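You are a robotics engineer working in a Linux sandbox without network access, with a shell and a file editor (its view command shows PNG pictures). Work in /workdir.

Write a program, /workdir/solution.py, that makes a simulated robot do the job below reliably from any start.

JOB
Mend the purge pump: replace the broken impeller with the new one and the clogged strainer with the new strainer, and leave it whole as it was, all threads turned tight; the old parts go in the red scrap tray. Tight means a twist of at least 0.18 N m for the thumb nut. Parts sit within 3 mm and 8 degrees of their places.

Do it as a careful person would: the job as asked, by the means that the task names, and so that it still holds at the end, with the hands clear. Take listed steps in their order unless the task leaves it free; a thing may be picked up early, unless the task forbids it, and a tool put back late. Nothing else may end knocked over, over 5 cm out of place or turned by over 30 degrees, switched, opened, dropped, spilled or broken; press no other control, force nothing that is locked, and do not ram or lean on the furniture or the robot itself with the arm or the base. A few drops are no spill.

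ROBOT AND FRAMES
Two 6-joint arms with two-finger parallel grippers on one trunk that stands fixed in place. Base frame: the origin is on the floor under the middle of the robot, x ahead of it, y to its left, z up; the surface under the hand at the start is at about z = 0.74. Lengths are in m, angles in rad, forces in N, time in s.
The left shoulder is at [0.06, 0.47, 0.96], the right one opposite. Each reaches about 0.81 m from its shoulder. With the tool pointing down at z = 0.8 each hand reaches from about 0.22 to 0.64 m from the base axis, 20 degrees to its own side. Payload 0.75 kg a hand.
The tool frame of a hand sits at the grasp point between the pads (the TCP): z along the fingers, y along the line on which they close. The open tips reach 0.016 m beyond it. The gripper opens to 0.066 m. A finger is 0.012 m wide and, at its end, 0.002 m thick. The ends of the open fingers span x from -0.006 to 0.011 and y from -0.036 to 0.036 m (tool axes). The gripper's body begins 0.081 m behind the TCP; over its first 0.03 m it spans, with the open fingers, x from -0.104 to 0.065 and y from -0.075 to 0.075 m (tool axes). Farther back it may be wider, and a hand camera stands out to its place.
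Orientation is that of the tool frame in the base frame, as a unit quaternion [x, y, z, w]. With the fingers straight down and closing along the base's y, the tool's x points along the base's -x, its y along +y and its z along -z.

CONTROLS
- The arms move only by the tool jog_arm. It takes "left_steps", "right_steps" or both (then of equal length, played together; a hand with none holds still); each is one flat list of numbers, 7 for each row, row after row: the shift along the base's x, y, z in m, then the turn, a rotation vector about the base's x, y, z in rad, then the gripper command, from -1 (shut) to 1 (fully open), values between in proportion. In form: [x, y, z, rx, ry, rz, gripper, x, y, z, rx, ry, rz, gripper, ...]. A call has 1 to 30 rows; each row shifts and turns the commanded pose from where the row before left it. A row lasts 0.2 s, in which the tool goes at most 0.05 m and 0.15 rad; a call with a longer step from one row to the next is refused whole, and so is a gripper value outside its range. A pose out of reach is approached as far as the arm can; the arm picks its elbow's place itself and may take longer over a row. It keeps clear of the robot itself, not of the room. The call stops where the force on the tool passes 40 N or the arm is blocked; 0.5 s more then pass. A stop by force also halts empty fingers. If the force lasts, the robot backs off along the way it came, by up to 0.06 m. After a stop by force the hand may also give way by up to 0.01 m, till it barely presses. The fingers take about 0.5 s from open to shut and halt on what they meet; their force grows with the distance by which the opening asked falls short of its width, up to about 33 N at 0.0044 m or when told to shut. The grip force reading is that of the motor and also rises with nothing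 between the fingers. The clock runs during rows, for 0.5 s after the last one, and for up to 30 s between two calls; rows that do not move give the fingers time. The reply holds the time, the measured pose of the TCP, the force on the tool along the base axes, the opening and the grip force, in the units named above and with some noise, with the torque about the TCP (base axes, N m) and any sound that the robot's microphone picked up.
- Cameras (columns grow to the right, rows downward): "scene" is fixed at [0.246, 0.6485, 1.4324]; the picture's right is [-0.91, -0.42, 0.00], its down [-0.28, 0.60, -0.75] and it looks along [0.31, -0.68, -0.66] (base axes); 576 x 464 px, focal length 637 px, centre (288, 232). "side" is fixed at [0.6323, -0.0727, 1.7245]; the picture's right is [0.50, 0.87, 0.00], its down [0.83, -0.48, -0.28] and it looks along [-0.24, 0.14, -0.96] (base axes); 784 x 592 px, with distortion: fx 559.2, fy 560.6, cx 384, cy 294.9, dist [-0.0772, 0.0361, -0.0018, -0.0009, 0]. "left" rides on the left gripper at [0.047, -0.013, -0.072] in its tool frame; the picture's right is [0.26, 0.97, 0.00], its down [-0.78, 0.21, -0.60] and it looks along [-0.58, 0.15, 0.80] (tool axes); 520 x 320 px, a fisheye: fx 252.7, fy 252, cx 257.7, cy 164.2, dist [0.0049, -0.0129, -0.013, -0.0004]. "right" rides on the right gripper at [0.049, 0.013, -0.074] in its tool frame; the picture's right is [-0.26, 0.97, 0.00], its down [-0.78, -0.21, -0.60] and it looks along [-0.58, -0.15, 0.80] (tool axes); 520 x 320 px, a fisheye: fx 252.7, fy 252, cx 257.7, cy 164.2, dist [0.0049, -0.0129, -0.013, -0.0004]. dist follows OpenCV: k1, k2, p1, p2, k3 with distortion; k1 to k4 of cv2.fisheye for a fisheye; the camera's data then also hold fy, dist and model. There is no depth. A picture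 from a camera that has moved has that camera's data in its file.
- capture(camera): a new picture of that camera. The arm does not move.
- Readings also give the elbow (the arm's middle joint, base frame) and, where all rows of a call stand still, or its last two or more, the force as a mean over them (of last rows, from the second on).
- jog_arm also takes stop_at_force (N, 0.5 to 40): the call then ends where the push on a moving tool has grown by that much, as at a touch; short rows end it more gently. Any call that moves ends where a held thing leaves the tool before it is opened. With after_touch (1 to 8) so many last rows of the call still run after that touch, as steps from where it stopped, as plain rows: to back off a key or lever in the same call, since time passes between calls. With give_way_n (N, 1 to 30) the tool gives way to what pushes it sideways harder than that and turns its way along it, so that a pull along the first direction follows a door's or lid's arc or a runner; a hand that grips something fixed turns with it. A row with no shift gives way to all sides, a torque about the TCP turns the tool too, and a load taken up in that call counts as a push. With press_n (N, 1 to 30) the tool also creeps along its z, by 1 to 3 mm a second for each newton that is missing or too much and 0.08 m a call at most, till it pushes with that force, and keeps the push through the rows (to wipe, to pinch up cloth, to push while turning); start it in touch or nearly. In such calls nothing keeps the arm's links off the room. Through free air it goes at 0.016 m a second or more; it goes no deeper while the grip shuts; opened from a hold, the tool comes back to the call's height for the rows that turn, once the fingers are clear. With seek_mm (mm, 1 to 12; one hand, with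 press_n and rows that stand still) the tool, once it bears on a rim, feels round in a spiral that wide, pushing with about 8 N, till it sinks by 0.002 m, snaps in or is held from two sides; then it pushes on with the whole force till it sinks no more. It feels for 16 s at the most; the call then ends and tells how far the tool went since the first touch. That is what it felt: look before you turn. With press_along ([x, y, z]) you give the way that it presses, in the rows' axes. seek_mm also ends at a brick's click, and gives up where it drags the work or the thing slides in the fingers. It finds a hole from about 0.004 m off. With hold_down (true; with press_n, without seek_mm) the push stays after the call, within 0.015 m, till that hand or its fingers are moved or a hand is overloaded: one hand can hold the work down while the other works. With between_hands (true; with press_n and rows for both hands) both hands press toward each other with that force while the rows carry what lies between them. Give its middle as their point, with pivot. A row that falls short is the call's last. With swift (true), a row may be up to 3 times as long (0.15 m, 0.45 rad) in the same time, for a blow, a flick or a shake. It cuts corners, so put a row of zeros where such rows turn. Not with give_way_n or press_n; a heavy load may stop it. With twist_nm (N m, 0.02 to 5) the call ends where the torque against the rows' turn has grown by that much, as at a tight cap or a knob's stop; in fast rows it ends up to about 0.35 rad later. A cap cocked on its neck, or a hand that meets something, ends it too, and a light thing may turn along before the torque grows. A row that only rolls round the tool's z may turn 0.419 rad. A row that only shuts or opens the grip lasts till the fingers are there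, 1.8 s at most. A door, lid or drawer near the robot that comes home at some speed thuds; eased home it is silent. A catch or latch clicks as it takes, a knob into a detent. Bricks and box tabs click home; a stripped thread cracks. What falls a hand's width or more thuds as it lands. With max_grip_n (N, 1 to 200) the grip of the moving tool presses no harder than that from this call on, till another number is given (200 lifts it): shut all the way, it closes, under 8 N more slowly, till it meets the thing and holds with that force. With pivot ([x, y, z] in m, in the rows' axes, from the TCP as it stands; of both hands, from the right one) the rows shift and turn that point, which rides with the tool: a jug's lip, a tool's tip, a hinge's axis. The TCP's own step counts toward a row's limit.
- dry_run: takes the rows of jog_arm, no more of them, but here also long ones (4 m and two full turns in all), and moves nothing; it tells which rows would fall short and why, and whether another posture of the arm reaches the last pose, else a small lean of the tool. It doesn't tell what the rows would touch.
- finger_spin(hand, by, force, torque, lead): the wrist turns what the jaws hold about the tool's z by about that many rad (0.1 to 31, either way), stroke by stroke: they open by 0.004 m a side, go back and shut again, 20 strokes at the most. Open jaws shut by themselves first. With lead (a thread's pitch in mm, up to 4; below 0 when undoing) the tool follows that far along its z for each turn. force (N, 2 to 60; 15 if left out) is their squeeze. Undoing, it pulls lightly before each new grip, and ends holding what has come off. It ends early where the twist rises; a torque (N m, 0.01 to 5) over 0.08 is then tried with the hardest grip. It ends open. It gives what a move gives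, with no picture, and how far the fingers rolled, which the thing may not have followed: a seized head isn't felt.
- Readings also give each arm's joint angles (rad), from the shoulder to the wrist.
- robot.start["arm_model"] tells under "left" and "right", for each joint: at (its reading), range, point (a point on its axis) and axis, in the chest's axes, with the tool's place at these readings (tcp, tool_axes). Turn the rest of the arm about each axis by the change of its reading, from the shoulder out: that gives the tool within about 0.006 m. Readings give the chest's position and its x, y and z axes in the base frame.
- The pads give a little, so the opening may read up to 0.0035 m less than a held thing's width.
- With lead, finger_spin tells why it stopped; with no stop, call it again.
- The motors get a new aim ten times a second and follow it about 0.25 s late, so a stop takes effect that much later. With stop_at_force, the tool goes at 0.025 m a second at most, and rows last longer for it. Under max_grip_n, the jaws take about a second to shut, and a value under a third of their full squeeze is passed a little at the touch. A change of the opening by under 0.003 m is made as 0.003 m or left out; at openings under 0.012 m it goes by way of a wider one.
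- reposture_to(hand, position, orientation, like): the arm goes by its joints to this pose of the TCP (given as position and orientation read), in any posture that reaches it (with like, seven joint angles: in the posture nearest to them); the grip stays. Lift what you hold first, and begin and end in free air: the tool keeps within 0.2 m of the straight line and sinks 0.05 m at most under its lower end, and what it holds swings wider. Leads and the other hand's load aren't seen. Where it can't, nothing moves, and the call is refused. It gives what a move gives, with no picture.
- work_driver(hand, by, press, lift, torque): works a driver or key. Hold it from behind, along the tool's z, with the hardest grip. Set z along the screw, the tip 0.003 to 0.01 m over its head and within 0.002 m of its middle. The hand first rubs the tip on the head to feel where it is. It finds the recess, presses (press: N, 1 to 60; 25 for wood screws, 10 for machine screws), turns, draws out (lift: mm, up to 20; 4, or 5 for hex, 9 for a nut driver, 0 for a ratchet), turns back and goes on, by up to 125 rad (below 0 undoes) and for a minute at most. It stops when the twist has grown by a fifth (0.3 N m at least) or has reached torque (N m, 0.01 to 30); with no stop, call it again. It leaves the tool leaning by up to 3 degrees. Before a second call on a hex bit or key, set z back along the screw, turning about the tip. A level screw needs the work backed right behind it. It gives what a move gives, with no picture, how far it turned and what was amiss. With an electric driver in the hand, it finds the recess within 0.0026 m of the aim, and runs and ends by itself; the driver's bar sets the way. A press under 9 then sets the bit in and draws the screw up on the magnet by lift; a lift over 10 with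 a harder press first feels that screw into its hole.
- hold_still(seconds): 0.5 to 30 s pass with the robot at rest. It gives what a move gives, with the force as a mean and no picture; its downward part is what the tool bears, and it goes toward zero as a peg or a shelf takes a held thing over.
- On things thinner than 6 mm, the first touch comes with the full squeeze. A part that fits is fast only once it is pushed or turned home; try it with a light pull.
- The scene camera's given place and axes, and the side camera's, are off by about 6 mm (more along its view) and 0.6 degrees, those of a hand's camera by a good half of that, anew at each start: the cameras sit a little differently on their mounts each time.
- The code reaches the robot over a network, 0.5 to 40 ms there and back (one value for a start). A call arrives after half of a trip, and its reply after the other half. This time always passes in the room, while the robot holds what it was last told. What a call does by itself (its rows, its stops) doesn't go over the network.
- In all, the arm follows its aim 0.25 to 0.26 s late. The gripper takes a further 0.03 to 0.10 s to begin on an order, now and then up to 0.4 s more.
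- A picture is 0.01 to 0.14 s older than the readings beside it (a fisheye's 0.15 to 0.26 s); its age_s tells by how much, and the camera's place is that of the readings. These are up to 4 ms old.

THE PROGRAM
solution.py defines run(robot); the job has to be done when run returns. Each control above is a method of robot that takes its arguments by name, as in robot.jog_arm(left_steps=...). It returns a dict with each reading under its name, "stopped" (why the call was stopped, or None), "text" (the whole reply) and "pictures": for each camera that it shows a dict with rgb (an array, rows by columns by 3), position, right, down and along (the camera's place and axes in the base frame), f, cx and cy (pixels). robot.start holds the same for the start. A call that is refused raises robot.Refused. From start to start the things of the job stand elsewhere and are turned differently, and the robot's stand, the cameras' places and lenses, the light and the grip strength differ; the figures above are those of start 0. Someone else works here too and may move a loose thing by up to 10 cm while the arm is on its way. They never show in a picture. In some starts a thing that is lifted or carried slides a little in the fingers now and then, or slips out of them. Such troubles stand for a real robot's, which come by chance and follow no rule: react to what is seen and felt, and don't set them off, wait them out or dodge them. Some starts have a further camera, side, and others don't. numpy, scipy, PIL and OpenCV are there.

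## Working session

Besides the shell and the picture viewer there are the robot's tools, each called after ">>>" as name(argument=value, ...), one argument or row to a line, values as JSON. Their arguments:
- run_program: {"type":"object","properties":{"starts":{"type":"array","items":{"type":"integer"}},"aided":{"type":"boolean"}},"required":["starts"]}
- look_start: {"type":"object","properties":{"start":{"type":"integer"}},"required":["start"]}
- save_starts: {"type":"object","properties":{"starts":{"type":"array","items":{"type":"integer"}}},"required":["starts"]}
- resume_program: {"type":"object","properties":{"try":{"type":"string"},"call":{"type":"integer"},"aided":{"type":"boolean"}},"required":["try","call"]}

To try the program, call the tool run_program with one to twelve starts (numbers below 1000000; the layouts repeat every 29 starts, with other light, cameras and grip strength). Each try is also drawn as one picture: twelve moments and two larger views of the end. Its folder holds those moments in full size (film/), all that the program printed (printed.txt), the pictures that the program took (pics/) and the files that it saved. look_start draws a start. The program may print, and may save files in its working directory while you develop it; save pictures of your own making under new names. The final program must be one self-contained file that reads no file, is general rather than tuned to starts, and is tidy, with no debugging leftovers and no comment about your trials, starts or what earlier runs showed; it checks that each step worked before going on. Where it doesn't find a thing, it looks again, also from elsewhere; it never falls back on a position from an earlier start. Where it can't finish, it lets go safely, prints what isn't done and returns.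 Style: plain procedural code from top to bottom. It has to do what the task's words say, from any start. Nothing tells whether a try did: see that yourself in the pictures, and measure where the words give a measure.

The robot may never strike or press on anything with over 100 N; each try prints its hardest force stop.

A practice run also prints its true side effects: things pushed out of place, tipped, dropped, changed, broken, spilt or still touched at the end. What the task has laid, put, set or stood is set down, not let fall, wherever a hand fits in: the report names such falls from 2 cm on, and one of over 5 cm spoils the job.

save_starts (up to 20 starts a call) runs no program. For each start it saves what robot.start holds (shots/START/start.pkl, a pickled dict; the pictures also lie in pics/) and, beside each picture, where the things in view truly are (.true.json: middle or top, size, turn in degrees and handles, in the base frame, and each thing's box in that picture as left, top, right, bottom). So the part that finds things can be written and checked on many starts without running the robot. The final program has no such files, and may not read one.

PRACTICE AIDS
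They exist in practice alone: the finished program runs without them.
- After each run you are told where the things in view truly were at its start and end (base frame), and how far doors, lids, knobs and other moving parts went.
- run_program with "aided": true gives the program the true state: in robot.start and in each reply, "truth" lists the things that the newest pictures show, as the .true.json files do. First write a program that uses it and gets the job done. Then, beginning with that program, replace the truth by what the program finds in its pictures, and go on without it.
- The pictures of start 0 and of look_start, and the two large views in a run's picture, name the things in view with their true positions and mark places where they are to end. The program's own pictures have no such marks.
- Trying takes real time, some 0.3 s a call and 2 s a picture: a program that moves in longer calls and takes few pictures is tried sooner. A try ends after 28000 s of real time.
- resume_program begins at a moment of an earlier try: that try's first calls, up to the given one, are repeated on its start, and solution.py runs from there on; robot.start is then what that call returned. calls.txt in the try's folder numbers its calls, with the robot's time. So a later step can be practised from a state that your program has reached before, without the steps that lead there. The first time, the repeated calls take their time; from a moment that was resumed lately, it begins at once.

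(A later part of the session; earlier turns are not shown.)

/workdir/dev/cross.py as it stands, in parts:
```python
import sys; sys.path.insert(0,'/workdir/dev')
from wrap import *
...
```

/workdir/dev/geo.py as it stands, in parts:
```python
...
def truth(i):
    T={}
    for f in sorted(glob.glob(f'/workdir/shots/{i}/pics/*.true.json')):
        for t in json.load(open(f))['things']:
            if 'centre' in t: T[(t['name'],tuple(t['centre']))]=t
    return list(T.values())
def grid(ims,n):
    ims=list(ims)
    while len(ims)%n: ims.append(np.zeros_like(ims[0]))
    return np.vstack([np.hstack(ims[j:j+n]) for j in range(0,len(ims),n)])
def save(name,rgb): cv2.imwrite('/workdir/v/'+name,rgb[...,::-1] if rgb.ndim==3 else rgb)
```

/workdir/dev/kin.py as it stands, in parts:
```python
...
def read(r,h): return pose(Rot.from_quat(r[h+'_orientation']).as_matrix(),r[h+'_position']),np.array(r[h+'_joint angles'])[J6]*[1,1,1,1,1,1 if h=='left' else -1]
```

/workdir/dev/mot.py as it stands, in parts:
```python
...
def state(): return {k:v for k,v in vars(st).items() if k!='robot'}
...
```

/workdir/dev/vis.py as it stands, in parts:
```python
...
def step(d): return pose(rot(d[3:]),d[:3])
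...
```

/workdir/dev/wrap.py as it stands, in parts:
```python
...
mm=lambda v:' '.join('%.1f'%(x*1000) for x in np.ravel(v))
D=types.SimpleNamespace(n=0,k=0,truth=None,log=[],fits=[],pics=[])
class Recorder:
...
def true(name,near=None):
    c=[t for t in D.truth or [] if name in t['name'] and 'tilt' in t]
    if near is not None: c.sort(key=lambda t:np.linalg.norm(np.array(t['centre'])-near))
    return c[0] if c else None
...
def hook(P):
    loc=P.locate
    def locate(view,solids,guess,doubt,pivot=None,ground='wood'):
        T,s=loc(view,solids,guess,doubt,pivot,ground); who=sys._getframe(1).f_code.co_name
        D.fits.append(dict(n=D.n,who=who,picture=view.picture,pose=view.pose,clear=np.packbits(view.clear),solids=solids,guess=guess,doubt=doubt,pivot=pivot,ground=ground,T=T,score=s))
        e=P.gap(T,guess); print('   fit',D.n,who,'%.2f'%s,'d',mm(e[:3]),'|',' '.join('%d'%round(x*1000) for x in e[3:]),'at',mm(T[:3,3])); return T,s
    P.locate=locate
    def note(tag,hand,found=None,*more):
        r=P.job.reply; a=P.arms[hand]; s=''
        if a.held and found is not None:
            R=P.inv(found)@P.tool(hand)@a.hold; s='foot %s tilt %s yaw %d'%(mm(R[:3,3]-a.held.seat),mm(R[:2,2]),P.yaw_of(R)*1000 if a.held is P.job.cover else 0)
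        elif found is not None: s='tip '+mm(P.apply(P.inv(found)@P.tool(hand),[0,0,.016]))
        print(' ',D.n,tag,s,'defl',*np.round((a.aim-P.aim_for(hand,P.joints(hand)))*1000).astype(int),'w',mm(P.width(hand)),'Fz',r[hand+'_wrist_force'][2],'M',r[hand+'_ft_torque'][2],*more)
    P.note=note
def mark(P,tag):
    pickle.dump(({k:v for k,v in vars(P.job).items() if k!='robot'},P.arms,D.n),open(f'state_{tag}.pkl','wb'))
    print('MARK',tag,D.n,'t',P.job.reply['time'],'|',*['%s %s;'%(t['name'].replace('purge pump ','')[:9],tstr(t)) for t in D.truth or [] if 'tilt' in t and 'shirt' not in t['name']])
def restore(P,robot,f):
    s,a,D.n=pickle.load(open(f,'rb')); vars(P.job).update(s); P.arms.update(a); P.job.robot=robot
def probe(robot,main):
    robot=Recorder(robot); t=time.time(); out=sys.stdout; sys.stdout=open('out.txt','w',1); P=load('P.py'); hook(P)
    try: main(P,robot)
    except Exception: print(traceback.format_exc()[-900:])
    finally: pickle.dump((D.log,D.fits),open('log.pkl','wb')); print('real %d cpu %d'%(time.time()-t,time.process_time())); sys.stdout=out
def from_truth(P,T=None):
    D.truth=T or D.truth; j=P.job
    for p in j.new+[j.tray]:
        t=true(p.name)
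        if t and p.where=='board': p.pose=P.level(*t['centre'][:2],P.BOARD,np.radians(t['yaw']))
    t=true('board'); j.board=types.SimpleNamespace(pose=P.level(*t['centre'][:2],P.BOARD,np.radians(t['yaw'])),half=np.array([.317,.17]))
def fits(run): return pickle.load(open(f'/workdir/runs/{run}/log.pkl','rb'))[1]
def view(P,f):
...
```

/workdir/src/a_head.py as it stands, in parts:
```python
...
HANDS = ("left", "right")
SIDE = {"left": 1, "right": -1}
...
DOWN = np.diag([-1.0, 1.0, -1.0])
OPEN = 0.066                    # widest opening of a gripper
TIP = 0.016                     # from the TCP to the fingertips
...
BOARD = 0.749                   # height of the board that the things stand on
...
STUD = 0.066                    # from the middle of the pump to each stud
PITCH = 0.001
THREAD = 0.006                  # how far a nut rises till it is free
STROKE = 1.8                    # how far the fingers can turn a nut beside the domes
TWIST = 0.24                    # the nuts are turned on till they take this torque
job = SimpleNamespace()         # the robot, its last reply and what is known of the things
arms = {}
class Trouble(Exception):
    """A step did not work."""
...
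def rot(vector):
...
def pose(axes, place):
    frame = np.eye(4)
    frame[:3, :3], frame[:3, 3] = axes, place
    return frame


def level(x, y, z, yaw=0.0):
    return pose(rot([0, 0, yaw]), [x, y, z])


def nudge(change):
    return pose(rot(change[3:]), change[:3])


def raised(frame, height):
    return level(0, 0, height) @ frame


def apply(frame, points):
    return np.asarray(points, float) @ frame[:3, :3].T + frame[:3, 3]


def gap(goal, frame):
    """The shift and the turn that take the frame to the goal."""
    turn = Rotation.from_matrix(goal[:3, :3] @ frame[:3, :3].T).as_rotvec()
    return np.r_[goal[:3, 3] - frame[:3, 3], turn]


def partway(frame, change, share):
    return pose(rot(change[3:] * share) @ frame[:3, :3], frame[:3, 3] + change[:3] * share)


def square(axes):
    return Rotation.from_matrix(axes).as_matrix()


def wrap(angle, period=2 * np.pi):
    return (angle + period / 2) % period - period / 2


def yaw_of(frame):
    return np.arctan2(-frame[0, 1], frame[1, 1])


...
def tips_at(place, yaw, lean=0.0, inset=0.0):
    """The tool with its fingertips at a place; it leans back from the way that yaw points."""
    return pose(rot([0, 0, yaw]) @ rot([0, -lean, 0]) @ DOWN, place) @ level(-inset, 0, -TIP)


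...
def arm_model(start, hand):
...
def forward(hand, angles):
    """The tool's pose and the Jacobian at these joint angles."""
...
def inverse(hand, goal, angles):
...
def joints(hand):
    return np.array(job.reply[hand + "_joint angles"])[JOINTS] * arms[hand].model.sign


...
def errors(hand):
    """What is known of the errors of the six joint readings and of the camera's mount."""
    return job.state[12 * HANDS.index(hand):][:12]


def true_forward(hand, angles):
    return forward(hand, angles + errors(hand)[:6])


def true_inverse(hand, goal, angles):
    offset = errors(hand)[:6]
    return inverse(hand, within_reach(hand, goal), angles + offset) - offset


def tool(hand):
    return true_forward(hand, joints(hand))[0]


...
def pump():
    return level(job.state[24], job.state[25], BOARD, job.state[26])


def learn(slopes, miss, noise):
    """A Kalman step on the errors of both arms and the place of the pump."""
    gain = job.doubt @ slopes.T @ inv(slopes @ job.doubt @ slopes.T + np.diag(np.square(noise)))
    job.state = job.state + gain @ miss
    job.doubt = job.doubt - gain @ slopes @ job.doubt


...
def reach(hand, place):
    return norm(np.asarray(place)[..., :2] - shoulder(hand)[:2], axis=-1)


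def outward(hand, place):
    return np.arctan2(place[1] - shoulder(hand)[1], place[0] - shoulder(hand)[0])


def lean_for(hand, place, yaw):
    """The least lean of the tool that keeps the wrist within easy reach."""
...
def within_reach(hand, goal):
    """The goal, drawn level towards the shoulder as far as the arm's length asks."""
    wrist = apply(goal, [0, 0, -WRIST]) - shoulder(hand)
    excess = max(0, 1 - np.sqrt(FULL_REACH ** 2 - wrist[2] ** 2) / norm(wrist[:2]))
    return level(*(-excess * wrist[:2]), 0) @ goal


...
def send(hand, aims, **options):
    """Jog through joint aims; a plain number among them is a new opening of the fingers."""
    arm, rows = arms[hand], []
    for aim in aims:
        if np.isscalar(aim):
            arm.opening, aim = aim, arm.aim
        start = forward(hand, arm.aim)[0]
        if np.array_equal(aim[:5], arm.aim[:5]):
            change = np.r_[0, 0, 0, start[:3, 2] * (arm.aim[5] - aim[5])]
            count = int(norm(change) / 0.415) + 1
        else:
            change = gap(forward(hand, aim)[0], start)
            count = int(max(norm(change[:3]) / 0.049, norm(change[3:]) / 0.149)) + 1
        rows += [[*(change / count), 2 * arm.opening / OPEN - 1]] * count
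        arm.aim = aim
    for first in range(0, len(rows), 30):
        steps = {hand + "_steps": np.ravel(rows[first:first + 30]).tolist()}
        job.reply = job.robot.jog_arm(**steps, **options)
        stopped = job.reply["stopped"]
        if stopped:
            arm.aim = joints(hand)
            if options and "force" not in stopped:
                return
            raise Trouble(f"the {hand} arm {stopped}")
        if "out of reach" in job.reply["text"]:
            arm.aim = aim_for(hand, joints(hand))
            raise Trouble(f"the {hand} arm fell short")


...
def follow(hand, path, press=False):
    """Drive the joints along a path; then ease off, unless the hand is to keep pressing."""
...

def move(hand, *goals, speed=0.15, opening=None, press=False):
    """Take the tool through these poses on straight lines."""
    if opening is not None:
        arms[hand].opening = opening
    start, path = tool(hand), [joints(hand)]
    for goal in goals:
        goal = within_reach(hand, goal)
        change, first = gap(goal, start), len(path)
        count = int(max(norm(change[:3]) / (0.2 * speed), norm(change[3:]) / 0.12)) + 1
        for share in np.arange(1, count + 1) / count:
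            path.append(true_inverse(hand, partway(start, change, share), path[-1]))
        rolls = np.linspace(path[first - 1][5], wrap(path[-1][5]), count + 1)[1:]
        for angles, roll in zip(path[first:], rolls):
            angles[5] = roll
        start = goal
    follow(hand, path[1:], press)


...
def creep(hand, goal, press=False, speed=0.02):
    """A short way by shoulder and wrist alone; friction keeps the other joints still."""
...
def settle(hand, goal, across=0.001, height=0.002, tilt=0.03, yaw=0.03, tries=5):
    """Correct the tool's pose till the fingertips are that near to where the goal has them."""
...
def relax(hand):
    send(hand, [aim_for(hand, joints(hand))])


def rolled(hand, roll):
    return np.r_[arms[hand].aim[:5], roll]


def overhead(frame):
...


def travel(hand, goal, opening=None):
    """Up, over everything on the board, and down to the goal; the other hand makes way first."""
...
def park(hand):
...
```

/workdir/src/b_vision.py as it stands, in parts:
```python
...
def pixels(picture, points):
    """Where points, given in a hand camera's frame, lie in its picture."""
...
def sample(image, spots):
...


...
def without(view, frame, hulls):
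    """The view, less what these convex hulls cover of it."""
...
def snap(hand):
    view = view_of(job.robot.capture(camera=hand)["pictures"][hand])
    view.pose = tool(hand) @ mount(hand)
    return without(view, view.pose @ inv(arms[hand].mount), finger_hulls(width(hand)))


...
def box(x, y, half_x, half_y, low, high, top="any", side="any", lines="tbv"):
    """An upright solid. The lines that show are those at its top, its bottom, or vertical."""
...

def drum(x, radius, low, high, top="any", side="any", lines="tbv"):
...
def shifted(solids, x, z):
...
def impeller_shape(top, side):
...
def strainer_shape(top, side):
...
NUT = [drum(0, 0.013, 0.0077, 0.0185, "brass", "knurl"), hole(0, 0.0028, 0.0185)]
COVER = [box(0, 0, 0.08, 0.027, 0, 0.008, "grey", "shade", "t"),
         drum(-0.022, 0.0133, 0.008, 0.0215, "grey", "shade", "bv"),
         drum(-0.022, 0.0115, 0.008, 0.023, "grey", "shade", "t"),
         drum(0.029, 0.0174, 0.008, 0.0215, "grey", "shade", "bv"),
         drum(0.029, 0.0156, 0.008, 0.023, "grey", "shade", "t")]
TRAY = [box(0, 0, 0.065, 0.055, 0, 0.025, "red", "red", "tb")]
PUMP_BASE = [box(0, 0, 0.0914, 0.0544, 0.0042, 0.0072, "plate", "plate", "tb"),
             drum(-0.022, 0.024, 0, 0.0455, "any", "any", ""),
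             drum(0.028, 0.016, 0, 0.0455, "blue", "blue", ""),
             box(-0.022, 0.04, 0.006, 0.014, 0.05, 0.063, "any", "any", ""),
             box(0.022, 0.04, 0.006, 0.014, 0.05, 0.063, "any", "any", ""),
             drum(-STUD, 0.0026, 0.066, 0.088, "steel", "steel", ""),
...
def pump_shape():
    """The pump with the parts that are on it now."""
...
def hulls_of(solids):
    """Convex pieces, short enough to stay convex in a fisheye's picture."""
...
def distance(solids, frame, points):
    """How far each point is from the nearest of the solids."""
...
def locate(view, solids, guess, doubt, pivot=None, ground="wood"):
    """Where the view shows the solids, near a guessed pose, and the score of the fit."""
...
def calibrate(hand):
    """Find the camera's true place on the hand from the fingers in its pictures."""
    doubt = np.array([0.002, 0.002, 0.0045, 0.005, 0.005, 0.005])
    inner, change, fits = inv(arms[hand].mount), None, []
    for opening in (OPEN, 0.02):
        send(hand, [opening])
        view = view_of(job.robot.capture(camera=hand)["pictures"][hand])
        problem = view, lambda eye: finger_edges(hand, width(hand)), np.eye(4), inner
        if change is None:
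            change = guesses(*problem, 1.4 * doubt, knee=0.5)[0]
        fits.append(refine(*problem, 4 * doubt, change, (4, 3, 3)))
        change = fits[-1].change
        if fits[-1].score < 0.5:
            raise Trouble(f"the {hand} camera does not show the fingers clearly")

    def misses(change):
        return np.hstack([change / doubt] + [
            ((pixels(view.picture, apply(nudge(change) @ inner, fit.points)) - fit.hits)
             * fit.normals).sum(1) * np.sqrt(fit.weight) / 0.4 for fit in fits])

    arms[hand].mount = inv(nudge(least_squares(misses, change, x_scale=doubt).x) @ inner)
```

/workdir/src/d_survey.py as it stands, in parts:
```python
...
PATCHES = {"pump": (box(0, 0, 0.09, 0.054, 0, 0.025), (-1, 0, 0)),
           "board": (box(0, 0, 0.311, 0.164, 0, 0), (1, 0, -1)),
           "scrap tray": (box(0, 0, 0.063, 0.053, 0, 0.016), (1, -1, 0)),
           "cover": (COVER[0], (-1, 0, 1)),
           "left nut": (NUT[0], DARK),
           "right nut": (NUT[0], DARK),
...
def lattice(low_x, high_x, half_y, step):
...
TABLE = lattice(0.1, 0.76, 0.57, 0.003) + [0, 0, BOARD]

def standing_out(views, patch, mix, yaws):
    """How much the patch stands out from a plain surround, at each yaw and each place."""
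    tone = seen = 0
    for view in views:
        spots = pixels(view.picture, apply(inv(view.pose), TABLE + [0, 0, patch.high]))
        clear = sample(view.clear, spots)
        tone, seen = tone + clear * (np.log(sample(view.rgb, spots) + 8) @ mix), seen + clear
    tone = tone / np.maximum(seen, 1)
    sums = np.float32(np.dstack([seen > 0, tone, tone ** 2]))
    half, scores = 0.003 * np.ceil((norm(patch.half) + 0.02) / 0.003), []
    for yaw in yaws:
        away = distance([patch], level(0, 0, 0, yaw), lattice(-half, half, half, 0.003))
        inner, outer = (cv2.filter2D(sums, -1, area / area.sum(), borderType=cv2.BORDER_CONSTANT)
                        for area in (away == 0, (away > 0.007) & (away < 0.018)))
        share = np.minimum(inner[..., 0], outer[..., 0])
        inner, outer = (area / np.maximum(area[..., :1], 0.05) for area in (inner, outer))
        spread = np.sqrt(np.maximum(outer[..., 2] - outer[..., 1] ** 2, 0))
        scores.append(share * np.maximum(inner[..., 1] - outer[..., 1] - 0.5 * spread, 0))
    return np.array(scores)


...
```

```bash
cd /workdir; python3 - <<'E'
p='src/a_head.py'; s=open(p).read()
s=s.replace('''def move(hand, *goals, speed=0.15, opening=None, press=False):
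    """Take the tool through these poses on straight lines."""
    if opening is not None:
''','''def move(hand, *goals, speed=0.15, opening=None, press=False):
    """Take the tool through these poses on straight lines; empty fingers open on the way."""
    if opening and not arms[hand].held:
''')
s=s.replace('''            if options and "force" not in stopped:
''','''            if options and ("twist" in stopped or "torque" in stopped):
''')
open(p,'w').write(s)
p='src/d_survey.py'; s=open(p).read()
s=s[:s.index('def standing_out')]+'''def from_above(views, height, mix):
    """One map of the table out of the views, by how it differs from the board, and what they see."""
    tone = seen = 0
    for view in views:
        spots = pixels(view.picture, apply(inv(view.pose), TABLE + [0, 0, height]))
        clear = sample(view.clear, spots)
        tone = tone + clear * (np.log((sample(view.rgb, spots) + 8) / (view.wood + 8)) @ mix)
        seen = seen + clear
    return tone / np.maximum(seen, 1), seen > 0


def mean_over(maps, patch, yaw, near, far):
    """The mean of the maps over a band round the patch, for each place that it may have."""
    half = 0.003 * np.ceil((norm(patch.half) + far) / 0.003)
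    away = distance([patch], level(0, 0, 0, yaw), lattice(-half, half, half, 0.003))
    band = (away >= near) & (away <= far)
    return cv2.filter2D(np.float32(maps), -1, band / band.sum(), borderType=cv2.BORDER_CONSTANT)


def best_pose(scores, yaws):
    turn, *place = np.unravel_index(np.argmax(scores), np.shape(scores))
    return level(*TABLE[tuple(place)], yaws[turn]), np.max(scores)


def standing_out(views, patch, mix, yaws, area):
    """How much the patch stands out from a plain surround, at each yaw and each place."""
    tone, seen = from_above(views, patch.high, mix)
    maps, scores = np.dstack([tone ** 0, tone, tone ** 2]) * (seen & area)[..., None], []
    for yaw in yaws:
        inner, outer = mean_over(maps, patch, yaw, 0, 0), mean_over(maps, patch, yaw, 0.007, 0.018)
        share = np.minimum(inner[..., 0], 1.5 * outer[..., 0])
        inner, outer = (means / np.maximum(means[..., :1], 0.05) for means in (inner, outer))
        spread = np.sqrt(np.maximum(outer[..., 2] - outer[..., 1] ** 2, 0))
        scores.append(share * np.maximum(inner[..., 1] - outer[..., 1] - 0.5 * spread, 0))
    return np.array(scores)


def spot(views, name, area):
    """The likeliest pose of a thing within an area of the table, and its score."""
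    patch, mix = PATCHES[name]
    if patch.round:
        scores = sum(standing_out([view], patch, mix, [0], area) ** 3 for view in views)
        return best_pose(np.cbrt(scores), [0])
    yaws = np.linspace(-np.pi, 0, 32)[1:]
    return best_pose(standing_out(views, patch, mix, yaws, area), yaws)


def look_around():
    """Views of the whole board from both hands, from another height each time."""
    job.rounds += 1
    height, views = 1.03 - 0.025 * (job.rounds % 4), []
    for hand in sorted(HANDS, key=lambda hand: hand != job.working):
        for x, y in ((0.24, 0.24), (0.33, 0.07), (0.45, 0.22)):
            travel(hand, tips_at([x, y * SIDE[hand], height], 0), opening=OPEN)
            views.append(look(hand))
    return views


def find_pump():
    """Find the pump from afar, and then measure it from close by with each hand."""
    area = np.all([reach(hand, TABLE) < 0.9 for hand in HANDS], 0) & (TABLE[..., 0] > 0.22)
    found, score = spot(look_around(), "pump", area & (TABLE[..., 0] < 0.64))
    if score < 0.2:
        raise Trouble("the pump does not show on the table")
    job.state[24:] = found[0, 3], found[1, 3], yaw_of(found)
    pump_may_have_moved(0.03)
    for hand in sorted(HANDS, key=lambda hand: hand != job.working):
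        if not arms[hand].calibrated:
            aside = SIDE[hand] * (0.19 - 0.02 * job.rounds)
            travel(hand, tips_at([0.38, pump()[1, 3] + aside, BOARD + 0.155], 0))
            calibrate(hand)
        travel(hand, pump() @ tips_at([-0.04 * SIDE[hand], -0.03, 0.155], np.pi / 2), opening=OPEN)
        see_pump(hand, 0.011)
    job.pump_known = True


def find_board(views):
    """Lay the board's outline where its colour ends."""
    tone, seen = from_above(views, 0, (1, 0, -1))
    wood = seen * (0.5 - np.minimum(np.abs(tone) / 0.3, 1))
    core, yaws = box(0, 0, *(BOARD_HALF - 0.015), 0, 0), -np.pi / 2 + np.linspace(-0.3, 0.3, 21)
    scores = [mean_over(wood, core, yaw, 1e-6, 0.015) - mean_over(wood, core, yaw, 0.015, 0.03)
              for yaw in yaws]
    job.board, score = best_pose(scores * (norm(TABLE - pump()[:3, 3], axis=-1) < 0.25), yaws)
    if score < 0.15:
        raise Trouble("the board's edges do not show")


def search(thing, views):
    """Find a loose thing: go to the likeliest places in the views till a close look shows it."""
    covered = [(pump_shape(), pump())] + [(other.shape, other.pose) for other in loose_things()]
    off_board = distance([box(0, 0, *BOARD_HALF, 0, 0)], job.board, TABLE)
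    for margin in (0.0, 0.0, 0.0, 0.12, 0.12):
        for solids, frame in covered:
            views = [without(view, frame, hulls_of(solids)) for view in views]
        guess, score = spot(views, thing.name, off_board <= margin)
        covered = [([drum(0, 0.02, 0, 0.02)], guess)]
        hand = min(HANDS, key=lambda hand: reach(hand, guess[:3, 3]))
        if score < 0.1 or reach(hand, guess[:3, 3]) > 0.76:
            continue
        yaw = outward(hand, guess[:3, 3])
        over = guess[:3, 3] + [0, 0, 0.12]
        travel(hand, tips_at(over, yaw, lean_for(hand, over, yaw)), opening=OPEN)
        view, middle = look(hand), level(-thing.shape[0].middle[0], 0, 0)
        found, score = max((locate(view, thing.shape, guess @ level(0, 0, 0, turn) @ middle, flat(0.009))
                            for turn in (0, np.pi)), key=lambda fit: fit[1])
        if score > 0.45:
            thing.where, thing.pose = "board", level(*found[:3, 3], yaw_of(found))
            thing.hand = thing.hand or hand
            return
    raise Trouble(f"the {thing.name} is not to be seen")


'''
s=s.replace('''           "board": (box(0, 0, 0.311, 0.164, 0, 0), (1, 0, -1)),
''','')
open(p,'w').write(s)
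p='src/a_head.py'; s=open(p).read()
s=s.replace('''CARRY =''','''BOARD_HALF = np.array([0.317, 0.17])
CARRY =''',1)
open(p,'w').write(s)
p='src/b_vision.py'; s=open(p).read()
s=s.replace('''    view.pose = tool(hand) @ mount(hand)
''','''    view.pose, view.wood = tool(hand) @ mount(hand), arms[hand].wood
''')
s=s.replace('''    arms[hand].mount = inv(nudge(least_squares(misses, change, x_scale=doubt).x) @ inner)
''','''    arms[hand].mount = inv(nudge(least_squares(misses, change, x_scale=doubt).x) @ inner)
    arms[hand].wood = np.median(view.rgb[20:110, 170:350], axis=(0, 1))
    arms[hand].calibrated = True
''').replace('''"""Find the camera's true place on the hand from the fingers in its pictures."""''','''"""Over the bare board: find the camera's true place on the hand, and the board's colour."""''')
open(p,'w').write(s)
E
cat > src/c_look.py <<'E'
# ---------------------------------------------------------------- measuring from close by

def look(hand):
    """A view less the fingers and what they hold; this also measures how that sits in them."""
    arm, view, frame = arms[hand], snap(hand), tool(hand)
    part = arm.held
    if not part:
        return view
    if not grips(part):
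        raise Trouble(f"the {part.name} is no longer between the fingers")
    doubt = [0.0025, 0.0004, 0.0025, 0.02, 0.05, 0.03]
    found, score = locate(view, part.shape, frame @ arm.hold, doubt, frame @ level(0, 0, 0.013), "any")
    if score > 0.3:
        arm.hold = inv(frame) @ found
    return without(view, frame @ arm.hold, hulls_of(part.shape))


def grips(part):
    return abs(width(part.hand) - part.width) < 0.003


def flat(doubt):
    """The doubts about the pose of a thing that stands on the board."""
    return [doubt, doubt, 0.0005 + 0.25 * doubt, 0.005, 0.005, 8 * doubt]


def see_loose(hand, thing, doubt):
    """The pose of a thing on the board as the hand sees it now."""
    found, score = locate(look(hand), thing.shape, thing.pose, flat(doubt))
    if score < 0.4:
        thing.where = "lost"
        raise Trouble(f"the {thing.name} does not show where it was")
    thing.pose = level(*found[:3, 3], yaw_of(found))
    return thing.pose


def see_pump(hand, doubt=0.004):
    """The pump's pose as the hand sees it now. This also teaches the arm's errors."""
    view, frame = look(hand), tool(hand)
    for doubt in (doubt, 0.012):
        found, score = locate(view, pump_shape(), pump(), [doubt] * 3 + [5 * doubt] * 3, frame)
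        if score > 0.42:
            break
        pump_may_have_moved(0.01)
    else:
        job.pump_known = False
        raise Trouble("the pump does not show where it was")
    first, slopes = 12 * HANDS.index(hand), np.zeros((6, 27))
    slopes[:, first:first + 6] = true_forward(hand, joints(hand))[1]
    slopes[:, first + 6:first + 12] = np.kron(np.eye(2), frame[:3, :3])
    slopes[[0, 1, 5], [24, 25, 26]] = -1
    slopes[:3, 26] = np.cross(frame[:3, 3] - pump()[:3, 3], [0, 0, 1])
    pump_may_have_moved(0.0005)
    learn(slopes, gap(pump() @ inv(found) @ frame, frame), [0.0006] * 3 + [0.003] * 3)
    correction = tool(hand) @ mount(hand) @ inv(view.pose)
    if arms[hand].held:
        arms[hand].hold = inv(tool(hand)) @ correction @ frame @ arms[hand].hold
    view.pose, job.view = correction @ view.pose, view
    return correction @ found


def pump_may_have_moved(by=0.003):
    job.doubt[24:, 24:] += np.diag([by, by, 6 * by]) ** 2


def seat_of(part, pump_pose, height=None):
    return pump_pose @ level(part.seat[0], 0, part.seat[2] + part.rise if height is None else height)


def see_nut(nut):
    """The pump's pose, and how high the nut stands over the cover."""
    pump_may_have_moved()
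    found = see_pump(nut.hand, 0.003)
    doubt = [1e-4, 1e-4, 0.002, 0.002, 0.002, 1e-6]
    frame = locate(job.view, NUT, seat_of(nut, found), doubt, ground="any")[0]
    return found, (inv(found) @ frame)[2, 3] - nut.seat[2]


def loose_things():
    return [thing for thing in job.parts + [job.tray] if thing.where in ("board", "tray")]


E
cat > src/e_skills.py <<'E'
# ---------------------------------------------------------------- choosing grasps and places

def room_at(points, skip):
    """How far each point is from the nearest thing on the board, but for one."""
    room = distance(pump_shape(), pump(), points)
    for thing in loose_things():
        if thing is not skip:
            room = np.minimum(room, distance(thing.shape, thing.pose, points))
    return room


def hand_points(opening):
    """Points on the fingers and under the gripper's body, in the tool's frame."""
    points = list(lattice(-0.104, 0.065, 0.075, 0.01875).reshape(-1, 3) - [0, 0, 0.075])
    for back in np.linspace(0, 0.06, 7):
        points += [(x, side * (opening / 2 + 0.002 + 0.43 * back), TIP - back)
                   for x in (0.008 + 0.25 * back, -0.002 - 0.35 * back) for side in (-1, 1)]
    return np.array(points)


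def footprint(solids):
    return np.vstack(hulls_of(solids[:1]))[::2] * [1, 1, 0]


def inside_board(points):
    return (BOARD_HALF - np.abs(apply(inv(job.board), points)[..., :2])).min(-1)


def yaw_on_pump(part):
    """The yaw at which the fingers have room beside the part in its seat."""
    if part.kind == "cover":
        return yaw_of(pump()) + np.pi / 2
    if part.kind == "nut":
        return yaw_of(pump()) + np.pi / 2 - SIDE[part.hand] * (np.pi - STROKE) / 2
    return outward(part.hand, apply(pump(), part.seat))


def lean_on_pump(part):
    return 0 if part.kind == "nut" else lean_for(part.hand, apply(pump(), part.seat), yaw_on_pump(part))


def grasp(part, frame, yaw, lean):
    return tips_at(apply(frame, [0, 0, part.grip]), yaw, lean, part.inset)


def carrying(part, frame, yaw):
    """The tool's pose that puts the held part at a frame. A round part may take any yaw."""
    hold = arms[part.hand].hold
    if part.kind != "cover":
        frame = level(*frame[:3, 3], yaw - yaw_of(inv(hold)))
    return frame @ inv(hold)


def free_spot(part):
    """A pose on the bare board for the part, with room for the hand and for the cover."""
    hand, best = part.hand, -np.inf
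    places = apply(job.board, lattice(-BOARD_HALF[0], *BOARD_HALF, 0.01).reshape(-1, 3))
    places = places[np.abs(reach(hand, places) - 0.42) < 0.13]
    spare = np.full(len(places), np.inf)
    if part.kind == "nut" and job.cover.where == "pump":
        spare = distance(job.cover.shape, free_spot(job.cover), places) - 0.03
    for yaw in -SIDE[hand] * np.arange(-0.5, 1.8, 0.26):
        frame = level(0, 0, 0, yaw - np.pi / 2)
        foot = places[:, None] + apply(frame, footprint(part.shape))
        fingers = apply(grasp(part, frame, yaw, lean_on_pump(part)), hand_points(part.opening))
        room = np.min([inside_board(foot).min(1) + part.overhang, room_at(foot, part).min(1),
                       room_at(places[:, None] + fingers, part).min(1) + 0.01, spare], 0)
        merit = np.minimum(room, 0.05) - 0.05 * np.abs(reach(hand, places) - 0.44)
        merit -= 0.002 * abs(yaw + 0.6 * SIDE[hand])
        if merit.max() > best:
            best, choice = merit.max(), level(*places[merit.argmax()]) @ frame
    if best < 0:
        raise Trouble(f"there is no room on the board for the {part.name}")
    return choice


# ---------------------------------------------------------------- taking and placing

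def close_in(part, find, yaw, lean):
    """Bring the open fingers down round a part, looking on the way; give back its pose."""
    hand, above = part.hand, max(solid.high for solid in part.shape) - part.grip + 0.01
    move(hand, raised(grasp(part, find(0.007), yaw, lean), above + 0.003), opening=part.opening)
    goal = grasp(part, find(0.003), yaw, lean)
    settle(hand, raised(goal, above), across=0.0013, height=0.004)
    creep(hand, goal)
    found = find(0.002)
    settle(hand, grasp(part, found, yaw, lean), height=0.0015)
    return found


def take_hold(part, found):
    arm = arms[part.hand]
    send(part.hand, [0.0])
    if not grips(part):
        raise Trouble(f"the fingers did not close on the {part.name}")
    arm.hold = inv(tool(part.hand)) @ found
    arm.hold[1, 3] -= apply(arm.hold, [0, 0, part.grip])[1]
    arm.held, part.where = part, "hand"


def let_go(part, where):
    arm = arms[part.hand]
    relax(part.hand)
    frame = tool(part.hand) @ arm.hold
    part.where, part.pose, arm.held = where, level(*frame[:3, 3], yaw_of(frame)), None
    send(part.hand, [part.opening])


def foot_height(part, frame):
    """How far the foot of the held part is over a frame."""
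    return (inv(frame) @ tool(part.hand) @ arms[part.hand].hold)[2, 3]


def reach_on_pump(part, yaw, lean):
    """Bring the fingers round a part that sits on the pump; give back its pose."""
    travel(part.hand, raised(grasp(part, seat_of(part, pump()), yaw, lean), 0.05), opening=OPEN)
    pump_may_have_moved()
    return close_in(part, lambda doubt: seat_of(part, see_pump(part.hand, doubt)), yaw, lean)


def draw_out(part):
    """Lift the held part out of its seat in short pulls, too weak to lift the pump along."""
    stuck = 0
    while foot_height(part, pump()) < part.entry + 0.004:
        before = foot_height(part, pump())
        creep(part.hand, raised(tool(part.hand), 0.01), speed=0.012)
        stuck += foot_height(part, pump()) < before + 0.003
        if stuck == 2:
            let_go(part, "pump")
            raise Trouble(f"the {part.name} does not come free")
    look(part.hand)


def take_from_board(part, least_lean):
    """Take a part with at least that lean, from a side where there is room."""
    hand, place, choices = part.hand, part.pose[:3, 3], []
    for turn in np.linspace(-1.4, 1.4, 15):
        yaw = yaw_of(part.pose) + np.pi / 2 if part.kind == "cover" else outward(hand, place) + turn
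        lean = max(least_lean, lean_for(hand, place, yaw))
        frame = grasp(part, part.pose, yaw, lean)
        room = room_at(apply(frame, hand_points(part.opening)), part).min()
        short = norm(gap(within_reach(hand, frame), frame))
        choices.append((min(room, 0.015) - 0.004 * abs(turn) - 10 * short, yaw, lean))
    yaw, lean = max(choices)[1:]
    travel(hand, raised(grasp(part, part.pose, yaw, lean), 0.05), opening=part.opening)
    take_hold(part, close_in(part, lambda doubt: see_loose(hand, part, doubt), yaw, lean))
    creep(hand, raised(tool(hand), 0.012))
    look(hand)


def set_down(part, frame, where):
    """Lower the held part to a frame till it bears there, and let go."""
    hand, yaw = part.hand, yaw_of(frame) + np.pi / 2
    travel(hand, raised(carrying(part, frame, yaw), 0.04))
    look(hand)
    goal = carrying(part, frame, yaw)
    move(hand, raised(goal, 0.008), speed=0.06)
    for _ in range(3):
        creep(hand, raised(tool(hand), -foot_height(part, frame) - 0.002), press=True)
        if foot_height(part, frame) < 0.004:
            let_go(part, where)
            move(hand, raised(tool(hand), 0.03), speed=0.06)
            return
    raise Trouble(f"something is in the way under the {part.name}")


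def fit_in(part):
    """Lower the held part into its seat; where it lands on the rim, lift it and aim anew."""
    hand, yaw, rest = part.hand, yaw_on_pump(part), part.seat[2] + part.rise

    def over(height):
        return carrying(part, seat_of(part, found @ aside, height), yaw)

    found, aside = pump(), level(0, 0.04 * (part.kind == "cover"), 0)
    travel(hand, over(0.115))
    pump_may_have_moved()
    found, aside = see_pump(hand, 0.006), np.eye(4)
    move(hand, over(0.115), over(part.entry + 0.008), speed=0.08)
    for attempt in range(12):
        spiral = 0.0004 * np.sqrt(max(0, attempt - 2))
        aside = level(spiral * np.cos(2.4 * attempt), spiral * np.sin(2.4 * attempt), 0)
        found = see_pump(hand, 0.002)
        settle(hand, over(part.entry + 0.005), across=0.0006, yaw=0.006 if part.kind == "cover" else 0.1)
        note('hover', hand, found)
        for _ in range(8):
            before = foot_height(part, found)
            creep(hand, over(max(min(before, part.entry) - 0.006, rest - 0.004)), press=True)
            note('press', hand, found)
            if before - foot_height(part, found) < 0.0015:
                break
        found = see_pump(hand, 0.002)
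        note('seen', hand, found)
        if foot_height(part, found) < rest + 0.003:
            let_go(part, "pump")
            return
        creep(hand, over(part.entry + 0.006))
    raise Trouble(f"the {part.name} does not go into its seat")


# ---------------------------------------------------------------- the nuts

def stroke_ends(hand):
    """The two rolls between which the fingers stay clear of the domes."""
    along = yaw_of(pump()) + np.pi / 2 - SIDE[hand] * np.pi / 2
    middle = joints(hand)[5] + wrap(along - yaw_of(tool(hand)))
    middle = np.clip(middle, -2.95 + STROKE / 2, 2.95 - STROKE / 2)
    return middle - STROKE / 2, middle + STROKE / 2


def centre_on_nut(nut):
    """Open the fingers and set them true on the nut; give back how high it is seen to stand."""
    hand = nut.hand
    send(hand, [nut.opening] + 2 * [rolled(hand, stroke_ends(hand)[hand == "left"])])
    found, rise = see_nut(nut)
    note('nut', hand, found, 'rise %.1f seen %.1f' % (nut.rise * 1000, 1000 * rise))
    settle(hand, grasp(nut, seat_of(nut, found), yaw_of(tool(hand)), 0), height=0.002, tries=4)
    return rise


def turn_nut(nut, way, rows=5):
    """One stroke up (1) or down (-1) the thread; give back the angle at which it ran tight."""
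    hand = nut.hand
    rolls = np.linspace(*stroke_ends(hand)[::way], rows + 1)
    send(hand, [nut.opening, rolled(hand, rolls[0]), 0.0])
    if not grips(nut):
        raise Trouble(f"the fingers did not close on the {nut.name}")
    send(hand, [rolled(hand, roll) for roll in rolls[1:]], twist_nm=TWIST if way < 0 else 4 * TWIST)
    tight = job.reply["stopped"]
    turned = abs(joints(hand)[5] - rolls[0])
    note('stroke', hand, pump(), '%.2f' % turned)
    nut.rise = np.clip(nut.rise + way * PITCH * turned / (2 * np.pi), 0, THREAD)
    if tight:
        relax(hand)
    return turned if tight else np.inf


def unscrew(nut):
    reach_on_pump(nut, yaw_on_pump(nut), 0)
    strokes = int(((THREAD - nut.rise) / PITCH + 0.8) * 2 * np.pi / STROKE)
    for left in reversed(range(strokes)):
        turn_nut(nut, 1)
        if left % 4 == 0:
            centre_on_nut(nut)
    return seat_of(nut, pump())


def screw_down(nut):
    """Turn the nut down till a slow stroke meets the full twist at once, with the nut on the cover."""
    rows = 5
    for stroke in range(40):
        if stroke % 4 == 0:
            nut.rise = np.clip((nut.rise + centre_on_nut(nut)) / 2, 0, THREAD)
        turned = turn_nut(nut, -1, rows)
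        if turned < 0.9 and rows == 30 and centre_on_nut(nut) < 0.0016:
            nut.rise = 0.0
            return
        rows = 30 if turned < np.inf else 9 if nut.rise < 0.0015 else 5
    raise Trouble(f"the {nut.name} does not come tight on the cover")


# ---------------------------------------------------------------- shifting the pump

def nut_reach(frame):
    return max(reach(nut.hand, apply(frame, nut.seat)) for nut in job.nuts)


def handy_pose():
    """The nearest pose of the pump in which each hand reaches its nut upright."""
    shifts, best = lattice(-0.1, 0.1, 0.1, 0.005).reshape(-1, 3), np.inf
    others = np.vstack([apply(thing.pose, footprint(thing.shape)) for thing in loose_things()])
    for turn in np.arange(-0.3, 0.31, 0.05):
        frame = pump() @ level(0, 0, 0, turn)
        cost = norm(shifts, axis=1) + 0.15 * abs(turn)
        for nut in job.nuts:
            cost += 10 * np.maximum(reach(nut.hand, apply(frame, nut.seat) + shifts) - 0.548, 0)
        cost += 3 * np.maximum(0.03 - distance(PUMP_BASE[:1], frame, others - shifts[:, None]).min(1), 0)
        cost -= np.minimum(inside_board(apply(frame, footprint(PUMP_BASE)) + shifts[:, None]).min(1), 0)
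        if cost.min() < best:
            best, goal = cost.min(), level(*shifts[cost.argmin()]) @ frame
    return goal


def shift_pump(goal):
    """Slide the shut pump by a dome, raising that end a little so that the board stays put."""
    dome = min(job.domes, key=lambda dome: reach(dome.hand, apply(pump() + goal, dome.seat) / 2))
    hand, side, across = dome.hand, SIDE[dome.hand], yaw_of(pump()) + np.pi / 2
    yaw = across - side * max(0.95, side * (across - outward(hand, pump()[:3, 3])))
    lean = max(lean_for(hand, apply(frame, dome.seat), yaw) for frame in (pump(), goal)) + 0.12
    reach_on_pump(dome, yaw, lean)
    send(hand, [0.0])
    if not grips(dome):
        raise Trouble("the fingers did not close on the pump's dome")
    start, hold, lift = tool(hand), inv(pump()) @ tool(hand), 0.004
    change = gap(goal @ hold, start)
    length = norm(change[:3]) + 0.05 * abs(change[5])
    arms[hand].load = 11.5
    for share in np.arange(0, length + 0.03, 0.008) / length:
        frame = raised(partway(start, change, share), lift)
        follow(hand, [true_inverse(hand, frame, joints(hand))], press=True)
        done = gap(tool(hand), start)
        lift += np.clip(0.5 * (0.004 - done[2]), -0.003, 0.001)
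        note('drag', hand, None, np.round(done * 1000), lift)
        if share >= 1 and (change - done)[:2] @ change[:2] < 0.004 * length:
            break
    creep(hand, raised(tool(hand), -done[2]), press=True)
    arms[hand].load = 0
    relax(hand)
    yaw = yaw_of(tool(hand) @ inv(hold))
    place = apply(tool(hand), [dome.inset, 0, TIP]) - rot([0, 0, yaw]) @ dome.seat
    job.state[24:] = place[0], place[1], yaw
    send(hand, [dome.opening])
    move(hand, raised(tool(hand), 0.04), speed=0.06)
    pump_may_have_moved(0.01)
    see_pump(hand, 0.007)


E
cat > src/f_steps.py <<'E'
# ---------------------------------------------------------------- the steps of the job

def begin(robot):
    job.robot, job.reply, job.working, job.rounds, job.pump_known = robot, robot.start, None, 0, False
    arm_doubt = [0.015, 0.012, 0.015, 0.04, 0.04, 0.025] + [0.0004, 0.0004, 0.0006] + [0.003] * 3
    job.state, job.doubt = np.zeros(27), np.diag(2 * arm_doubt + [0.03, 0.03, 0.2]) ** 2
    for index, hand in enumerate(HANDS):
        side = SIDE[hand]
        axes = [[0.2566 * side, -0.7758, -0.5764], [0.9665, 0.2058 * side, 0.1532 * side],
                [0, -0.5964, 0.8027]]
        arms[hand] = SimpleNamespace(model=arm_model(robot.start, hand), opening=OPEN, held=None,
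                                     load=0, calibrated=False, wood=np.zeros(3),
                                     mount=pose(square(axes), [0.0485, -0.0128 * side, -0.0745]))
        # At the start the tool hangs a little under the pose that it is told to hold.
        told = pose(DOWN @ rot([0.0033 * side, -0.0014, 0.0032 * side]), robot.start[hand + "_position"])
        arms[hand].aim = inverse(hand, raised(told, 0.0074), joints(hand))
        # The joints' errors mostly cancel at the fingertips.
        slopes = np.zeros((3, 27))
        slopes[:, 12 * index:12 * index + 6] = forward(hand, np.array([0.9, 0.7, 1.1, 0, 1.35, 0]))[1][:3]
        learn(slopes, np.zeros(3), [0.004] * 3)
    list_parts()


def list_parts():
    """Heights: the fingertips grip that far over a part's foot; at entry its foot meets the pump."""
    def part(name, shape, where, hand, kind, **more):
        usual = dict(pose=None, rise=0.0, inset=0.0035, overhang=0.0)
        return SimpleNamespace(name=name, shape=shape, where=where, hand=hand, **{**usual, **kind, **more})

    impeller = dict(kind="impeller", width=0.013, opening=0.027, grip=0.017, entry=0.071,
                    seat=(-0.0215, 0, 0.054))
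    strainer = dict(kind="strainer", width=0.023, opening=0.035, grip=0.019, entry=0.066,
                    seat=(0.029, 0, 0.054))
    nut = dict(kind="nut", width=0.0247, opening=0.034, grip=0.009, entry=0.0885, inset=0.0)
    cover = dict(kind="cover", grip=0.013, entry=0.0885, overhang=0.02)
    # Each hand takes the cover by the dome on its side; the cover's frame stands under that dome.
    job.domes = [part("cover", shifted(COVER, -x, 0), "pump", hand, cover, seat=(x, 0, 0.066),
                      width=size, opening=size + 0.012)
                 for hand, x, size in (("right", 0.029, 0.0343), ("left", -0.022, 0.026))]
    job.cover = SimpleNamespace(**vars(job.domes[0]))
    job.nuts = [part(hand + " nut", NUT, "pump", hand, nut, seat=(-SIDE[hand] * STUD, 0, 0.074))
                for hand in HANDS]
    job.old = [part("broken impeller", impeller_shape("brown", "grime"), "pump", None, impeller),
               part("clogged strainer", strainer_shape("brown", "grime"), "pump", None, strainer)]
    job.new = [part("new impeller", impeller_shape("white", "ivory"), "lost", None, impeller),
               part("new strainer", strainer_shape("white", "ivory"), "lost", None, strainer)]
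    job.parts = [job.cover, *job.nuts, *job.old, *job.new]
    job.tray = part("scrap tray", TRAY, "lost", None, dict(kind="tray"))


def find_things():
    """Find whatever is not where it was known to be."""
    if not job.pump_known:
        find_pump()
    lost = [thing for thing in [job.tray] + job.parts if thing.where == "lost"]
    if lost:
        views = look_around()
        find_board(views)
        for thing in lost:
            search(thing, views)


def get_bearings():
    for hand in HANDS:
        park(hand)
    find_things()
    job.home = pump()


def bring_within_reach():
    for _ in range(3):
        if nut_reach(pump()) > 0.56:
            shift_pump(handy_pose())
    if nut_reach(pump()) > 0.57:
        raise Trouble("the pump is still too far off")
    vars(job.cover).update(vars(min(job.domes, key=lean_on_pump)))


def fetch(part, lean=0.0):
    """Get the part into its hand, wherever it is."""
    find_things()
    lean = max(lean, lean_on_pump(part))
    if part.where == "pump":
        take_hold(part, unscrew(part) if part.kind == "nut" else reach_on_pump(part, yaw_on_pump(part), lean))
        draw_out(part)
    elif part.where != "hand":
        take_from_board(part, lean)


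def lay_aside(part):
    find_things()
    if part.where != "board":
        fetch(part)
        set_down(part, free_spot(part), "board")
        see_loose(part.hand, part, 0.003)


def scrap(part):
    def place():
        middle = apply(job.tray.pose, [0.025 if part.kind == "impeller" else -0.025, 0, 0.004])
        return middle, outward(hand, middle)

    hand = part.hand = part.hand or job.tray.hand
    fetch(part, lean_for(hand, *place()))
    travel(hand, carrying(part, raised(job.tray.pose, 0.1), place()[1]))
    see_loose(hand, job.tray, 0.007)
    middle, yaw = place()
    set_down(part, level(*middle[:2], BOARD + 0.004, yaw - np.pi / 2), "tray")


def fit(part):
    fetch(part)
    fit_in(part)


def screw_on(nut):
    find_things()
    if nut.where == "pump":
        reach_on_pump(nut, yaw_on_pump(nut), 0)
    else:
        fit(nut)
    screw_down(nut)


def put_back():
    for _ in range(2):
        change = gap(job.home, pump())
        if norm(change[:3]) > 0.025 or abs(change[5]) > 0.25:
            shift_pump(job.home)
    for hand in HANDS:
        park(hand)


def recover():
    """After a trouble: note what has slipped, and bring the working hand up into free air."""
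    hand = job.working
    if not hand:
        return
    arm = arms[hand]
    part, arm.load = arm.held, 0
    if part and not grips(part):
        part.where, arm.held = "lost", None
    elif part and foot_height(part, pump()) < part.entry - 0.003:
        if norm((inv(seat_of(part, pump())) @ tool(hand) @ arm.hold)[:2, 3]) < 0.005:
            let_go(part, "pump")
    relax(hand)
    if not arm.held and arm.opening == 0:
        send(hand, [min(OPEN, width(hand) + 0.01)])
    move(hand, overhead(tool(hand)), speed=0.06)


def carry_out(name, step, *things):
    """Try a step a few times; tell whether it worked."""
    for attempt in range(5):
        try:
            if attempt:
                recover()
            step(*things)
            return True
        except (Trouble, job.robot.Refused) as trouble:
            print(f"Trouble trying to {name}: {trouble}")
    return False


def withdraw():
    recover()
    for hand in HANDS:
        if arms[hand].held:
            set_down(arms[hand].held, free_spot(arms[hand].held), "board")
        park(hand)


def run(robot):
    begin(robot)
    steps = [("find the pump and the parts", get_bearings),
             ("slide the pump within reach of both hands", bring_within_reach)]
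    steps += [(f"take off the {part.name}", lay_aside, part) for part in job.nuts + [job.cover]]
    for old, new in zip(job.old, job.new):
        steps += [(f"put the {old.name} in the tray", scrap, old), (f"fit the {new.name}", fit, new)]
    steps += [("fit the cover", fit, job.cover)]
    steps += [(f"screw the {nut.name} tight", screw_on, nut) for nut in job.nuts]
    steps += [("put the pump back in its place", put_back)]
    while steps and carry_out(*steps[0]):
        steps.pop(0)
    if steps:
        carry_out("let go safely", withdraw)
        print("Not done: " + "; ".join(step[0] for step in steps))
    else:
        print("The pump is mended.")
E
python3 - <<'E'
p='/workdir/dev/wrap.py'; s=open(p).read()
s=s.replace("    P.note=note\n",'''    P.note=note
    def spy(name):
        f=getattr(P,name)
        def g(*a,**k):
            T,s=f(*a,**k); print('   spot',D.n,sys._getframe(1).f_code.co_name,'%.2f'%s,mm(T[:2,3]),'%d'%np.degrees(P.yaw_of(T))); return T,s
        setattr(P,name,g)
    spy('best_pose')
    co=P.carry_out
    def carry_out(name,*a):
        ok=co(name,*a); D.k+=1; print('STEP',name,ok); mark(P,'%d'%D.k); return ok
    P.carry_out=carry_out
''')
s=s[:s.index('def from_truth')]+'''def from_truth(P,T=None):
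    D.truth=T or D.truth; j=P.job
    for p in j.new+[j.tray]:
        t=true(p.name)
        if t and p.where in('board','lost'): p.where='board'; p.pose=P.level(*t['centre'][:2],P.BOARD,np.radians(t['yaw'])); p.hand=min(P.HANDS,key=lambda h:P.reach(h,p.pose[:3,3]))
    t=true('board'); j.board=P.level(*t['centre'][:2],P.BOARD,np.radians(t['yaw']))
'''+s[s.index('def fits'):]
open(p,'w').write(s)
E
cat > dev/plan.py <<'E'
import sys; sys.path.insert(0,'/workdir/dev')
from wrap import *
import geo
P=load(); ims=[]
def poly(im,solids,T,c):
    for h in P.hulls_of(solids[:1]):
        q=P.apply(T,h); cv2.fillConvexPoly(im,cv2.convexHull(np.int32(np.c_[(.45-q[:,1])*400,(.72-q[:,0])*400])),c)
for i in range(29):
    S=geo.start(i); P.begin(types.SimpleNamespace(start=S)); j=P.job; from_truth(P,geo.truth(i)); b=true('body'); j.state[24:]=*b['centre'][:2],np.radians(b['yaw']); t=time.time()
    im=np.full((215,360,3),160,np.uint8); poly(im,[P.box(0,0,*P.BOARD_HALF,0,0)],j.board,(220,190,130)); poly(im,P.PUMP_BASE,P.pump(),(190,170,130))
    if P.nut_reach(P.pump())>.56: j.state[24:]+=P.gap(P.handy_pose(),P.pump())[[0,1,5]]
    P.bring_within_reach(); s='%2d %s'%(i,j.cover.hand)
    for p in j.nuts+[j.cover]:
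        try: p.pose=P.free_spot(p); p.where='board'; f=P.apply(p.pose,P.footprint(p.shape)); s+=' | %d %d %d'%(1000*P.room_at(f,p).min(),1000*P.inside_board(f).min(),1000*P.room_at(P.apply(P.grasp(p,p.pose,P.yaw_of(p.pose)+np.pi/2,P.lean_on_pump(p)),P.hand_points(p.opening)),p).min())
        except P.Trouble as e: s+=str(e)
    poly(im,P.PUMP_BASE,P.pump(),(40,40,60))
    for p in P.loose_things(): poly(im,p.shape,p.pose,{'nut':(150,100,0),'cover':(100,120,170),'tray':(200,0,0)}.get(p.kind,(255,255,255)))
    cv2.putText(im,str(i),(2,14),0,.5,(0,0,0)); ims.append(im); print(s,'%.1fs'%(time.time()-t))
geo.save('plan.png',geo.grid(ims,5))
E
python3 dev/plan.py
```

```text
 0 left | 52 57 43 | 83 61 61 | 50 31 74 4.8s
 1 left | 50 57 44 | 64 51 40 | 51 29 75 5.8s
 2 right | 61 57 44 | 140 41 63 | 59 35 75 5.5s
 3 left | 60 57 42 | 52 71 46 | 38 57 38 5.1s
 4 right | 64 117 43 | 22 101 13 | 29 6 38 4.3s
 5 left | 50 137 42 | 52 61 40 | 49 31 84 5.6s
 6 right | 58 47 44 | 62 87 40 | 52 33 75 5.4s
 7 left | 52 87 41 | 52 51 46 | 51 36 68 5.8s
 8 left | 47 47 41 | 62 51 44 | 52 31 59 4.3s
 9 right | 62 57 40 | 31 27 10 | 39 22 65 4.2s
10 right | 61 117 40 | 32 81 27 | 41 20 71 4.4s
11 right | 65 57 43 | 59 27 16 | 49 30 97 5.0s
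12 right | 75 117 65 | 32 51 26 | 40 20 53 4.9s
13 right | 82 87 63 | 32 71 27 | 40 20 47 4.7s
14 left | 69 77 47 | 49 51 44 | 52 36 84 5.8s
15 right | 71 57 50 | 34 137 18 | 43 22 65 4.3s
16 left | 88 77 45 | 52 81 44 | 53 32 83 5.3s
17 right | 50 57 52 | 43 37 21 | 43 23 73 5.1s
18 right | 80 67 55 | 34 137 27 | 40 22 70 4.2s
19 right | 59 57 42 | 187 51 120 | 58 30 90 6.5s
20 left | 50 47 40 | 102 51 56 | 29 107 34 3.0s
21 left | 54 107 40 | 85 51 42 | 55 30 85 4.7s
22 left | 54 67 42 | 52 81 48 | 54 31 60 5.3s
23 right | 74 67 53 | 22 101 19 | 28 6 37 3.5s
24 left | 61 67 40 | 52 71 44 | 49 32 83 5.2s
25 right | 60 57 42 | 23 147 21 | 49 33 69 5.0s
26 right | 94 87 70 | 40 27 10 | 43 23 46 4.9s
27 right | 59 57 47 | 54 77 40 | 50 52 70 5.5s
28 right | 52 147 40 | 39 37 18 | 46 23 49 4.4s
```

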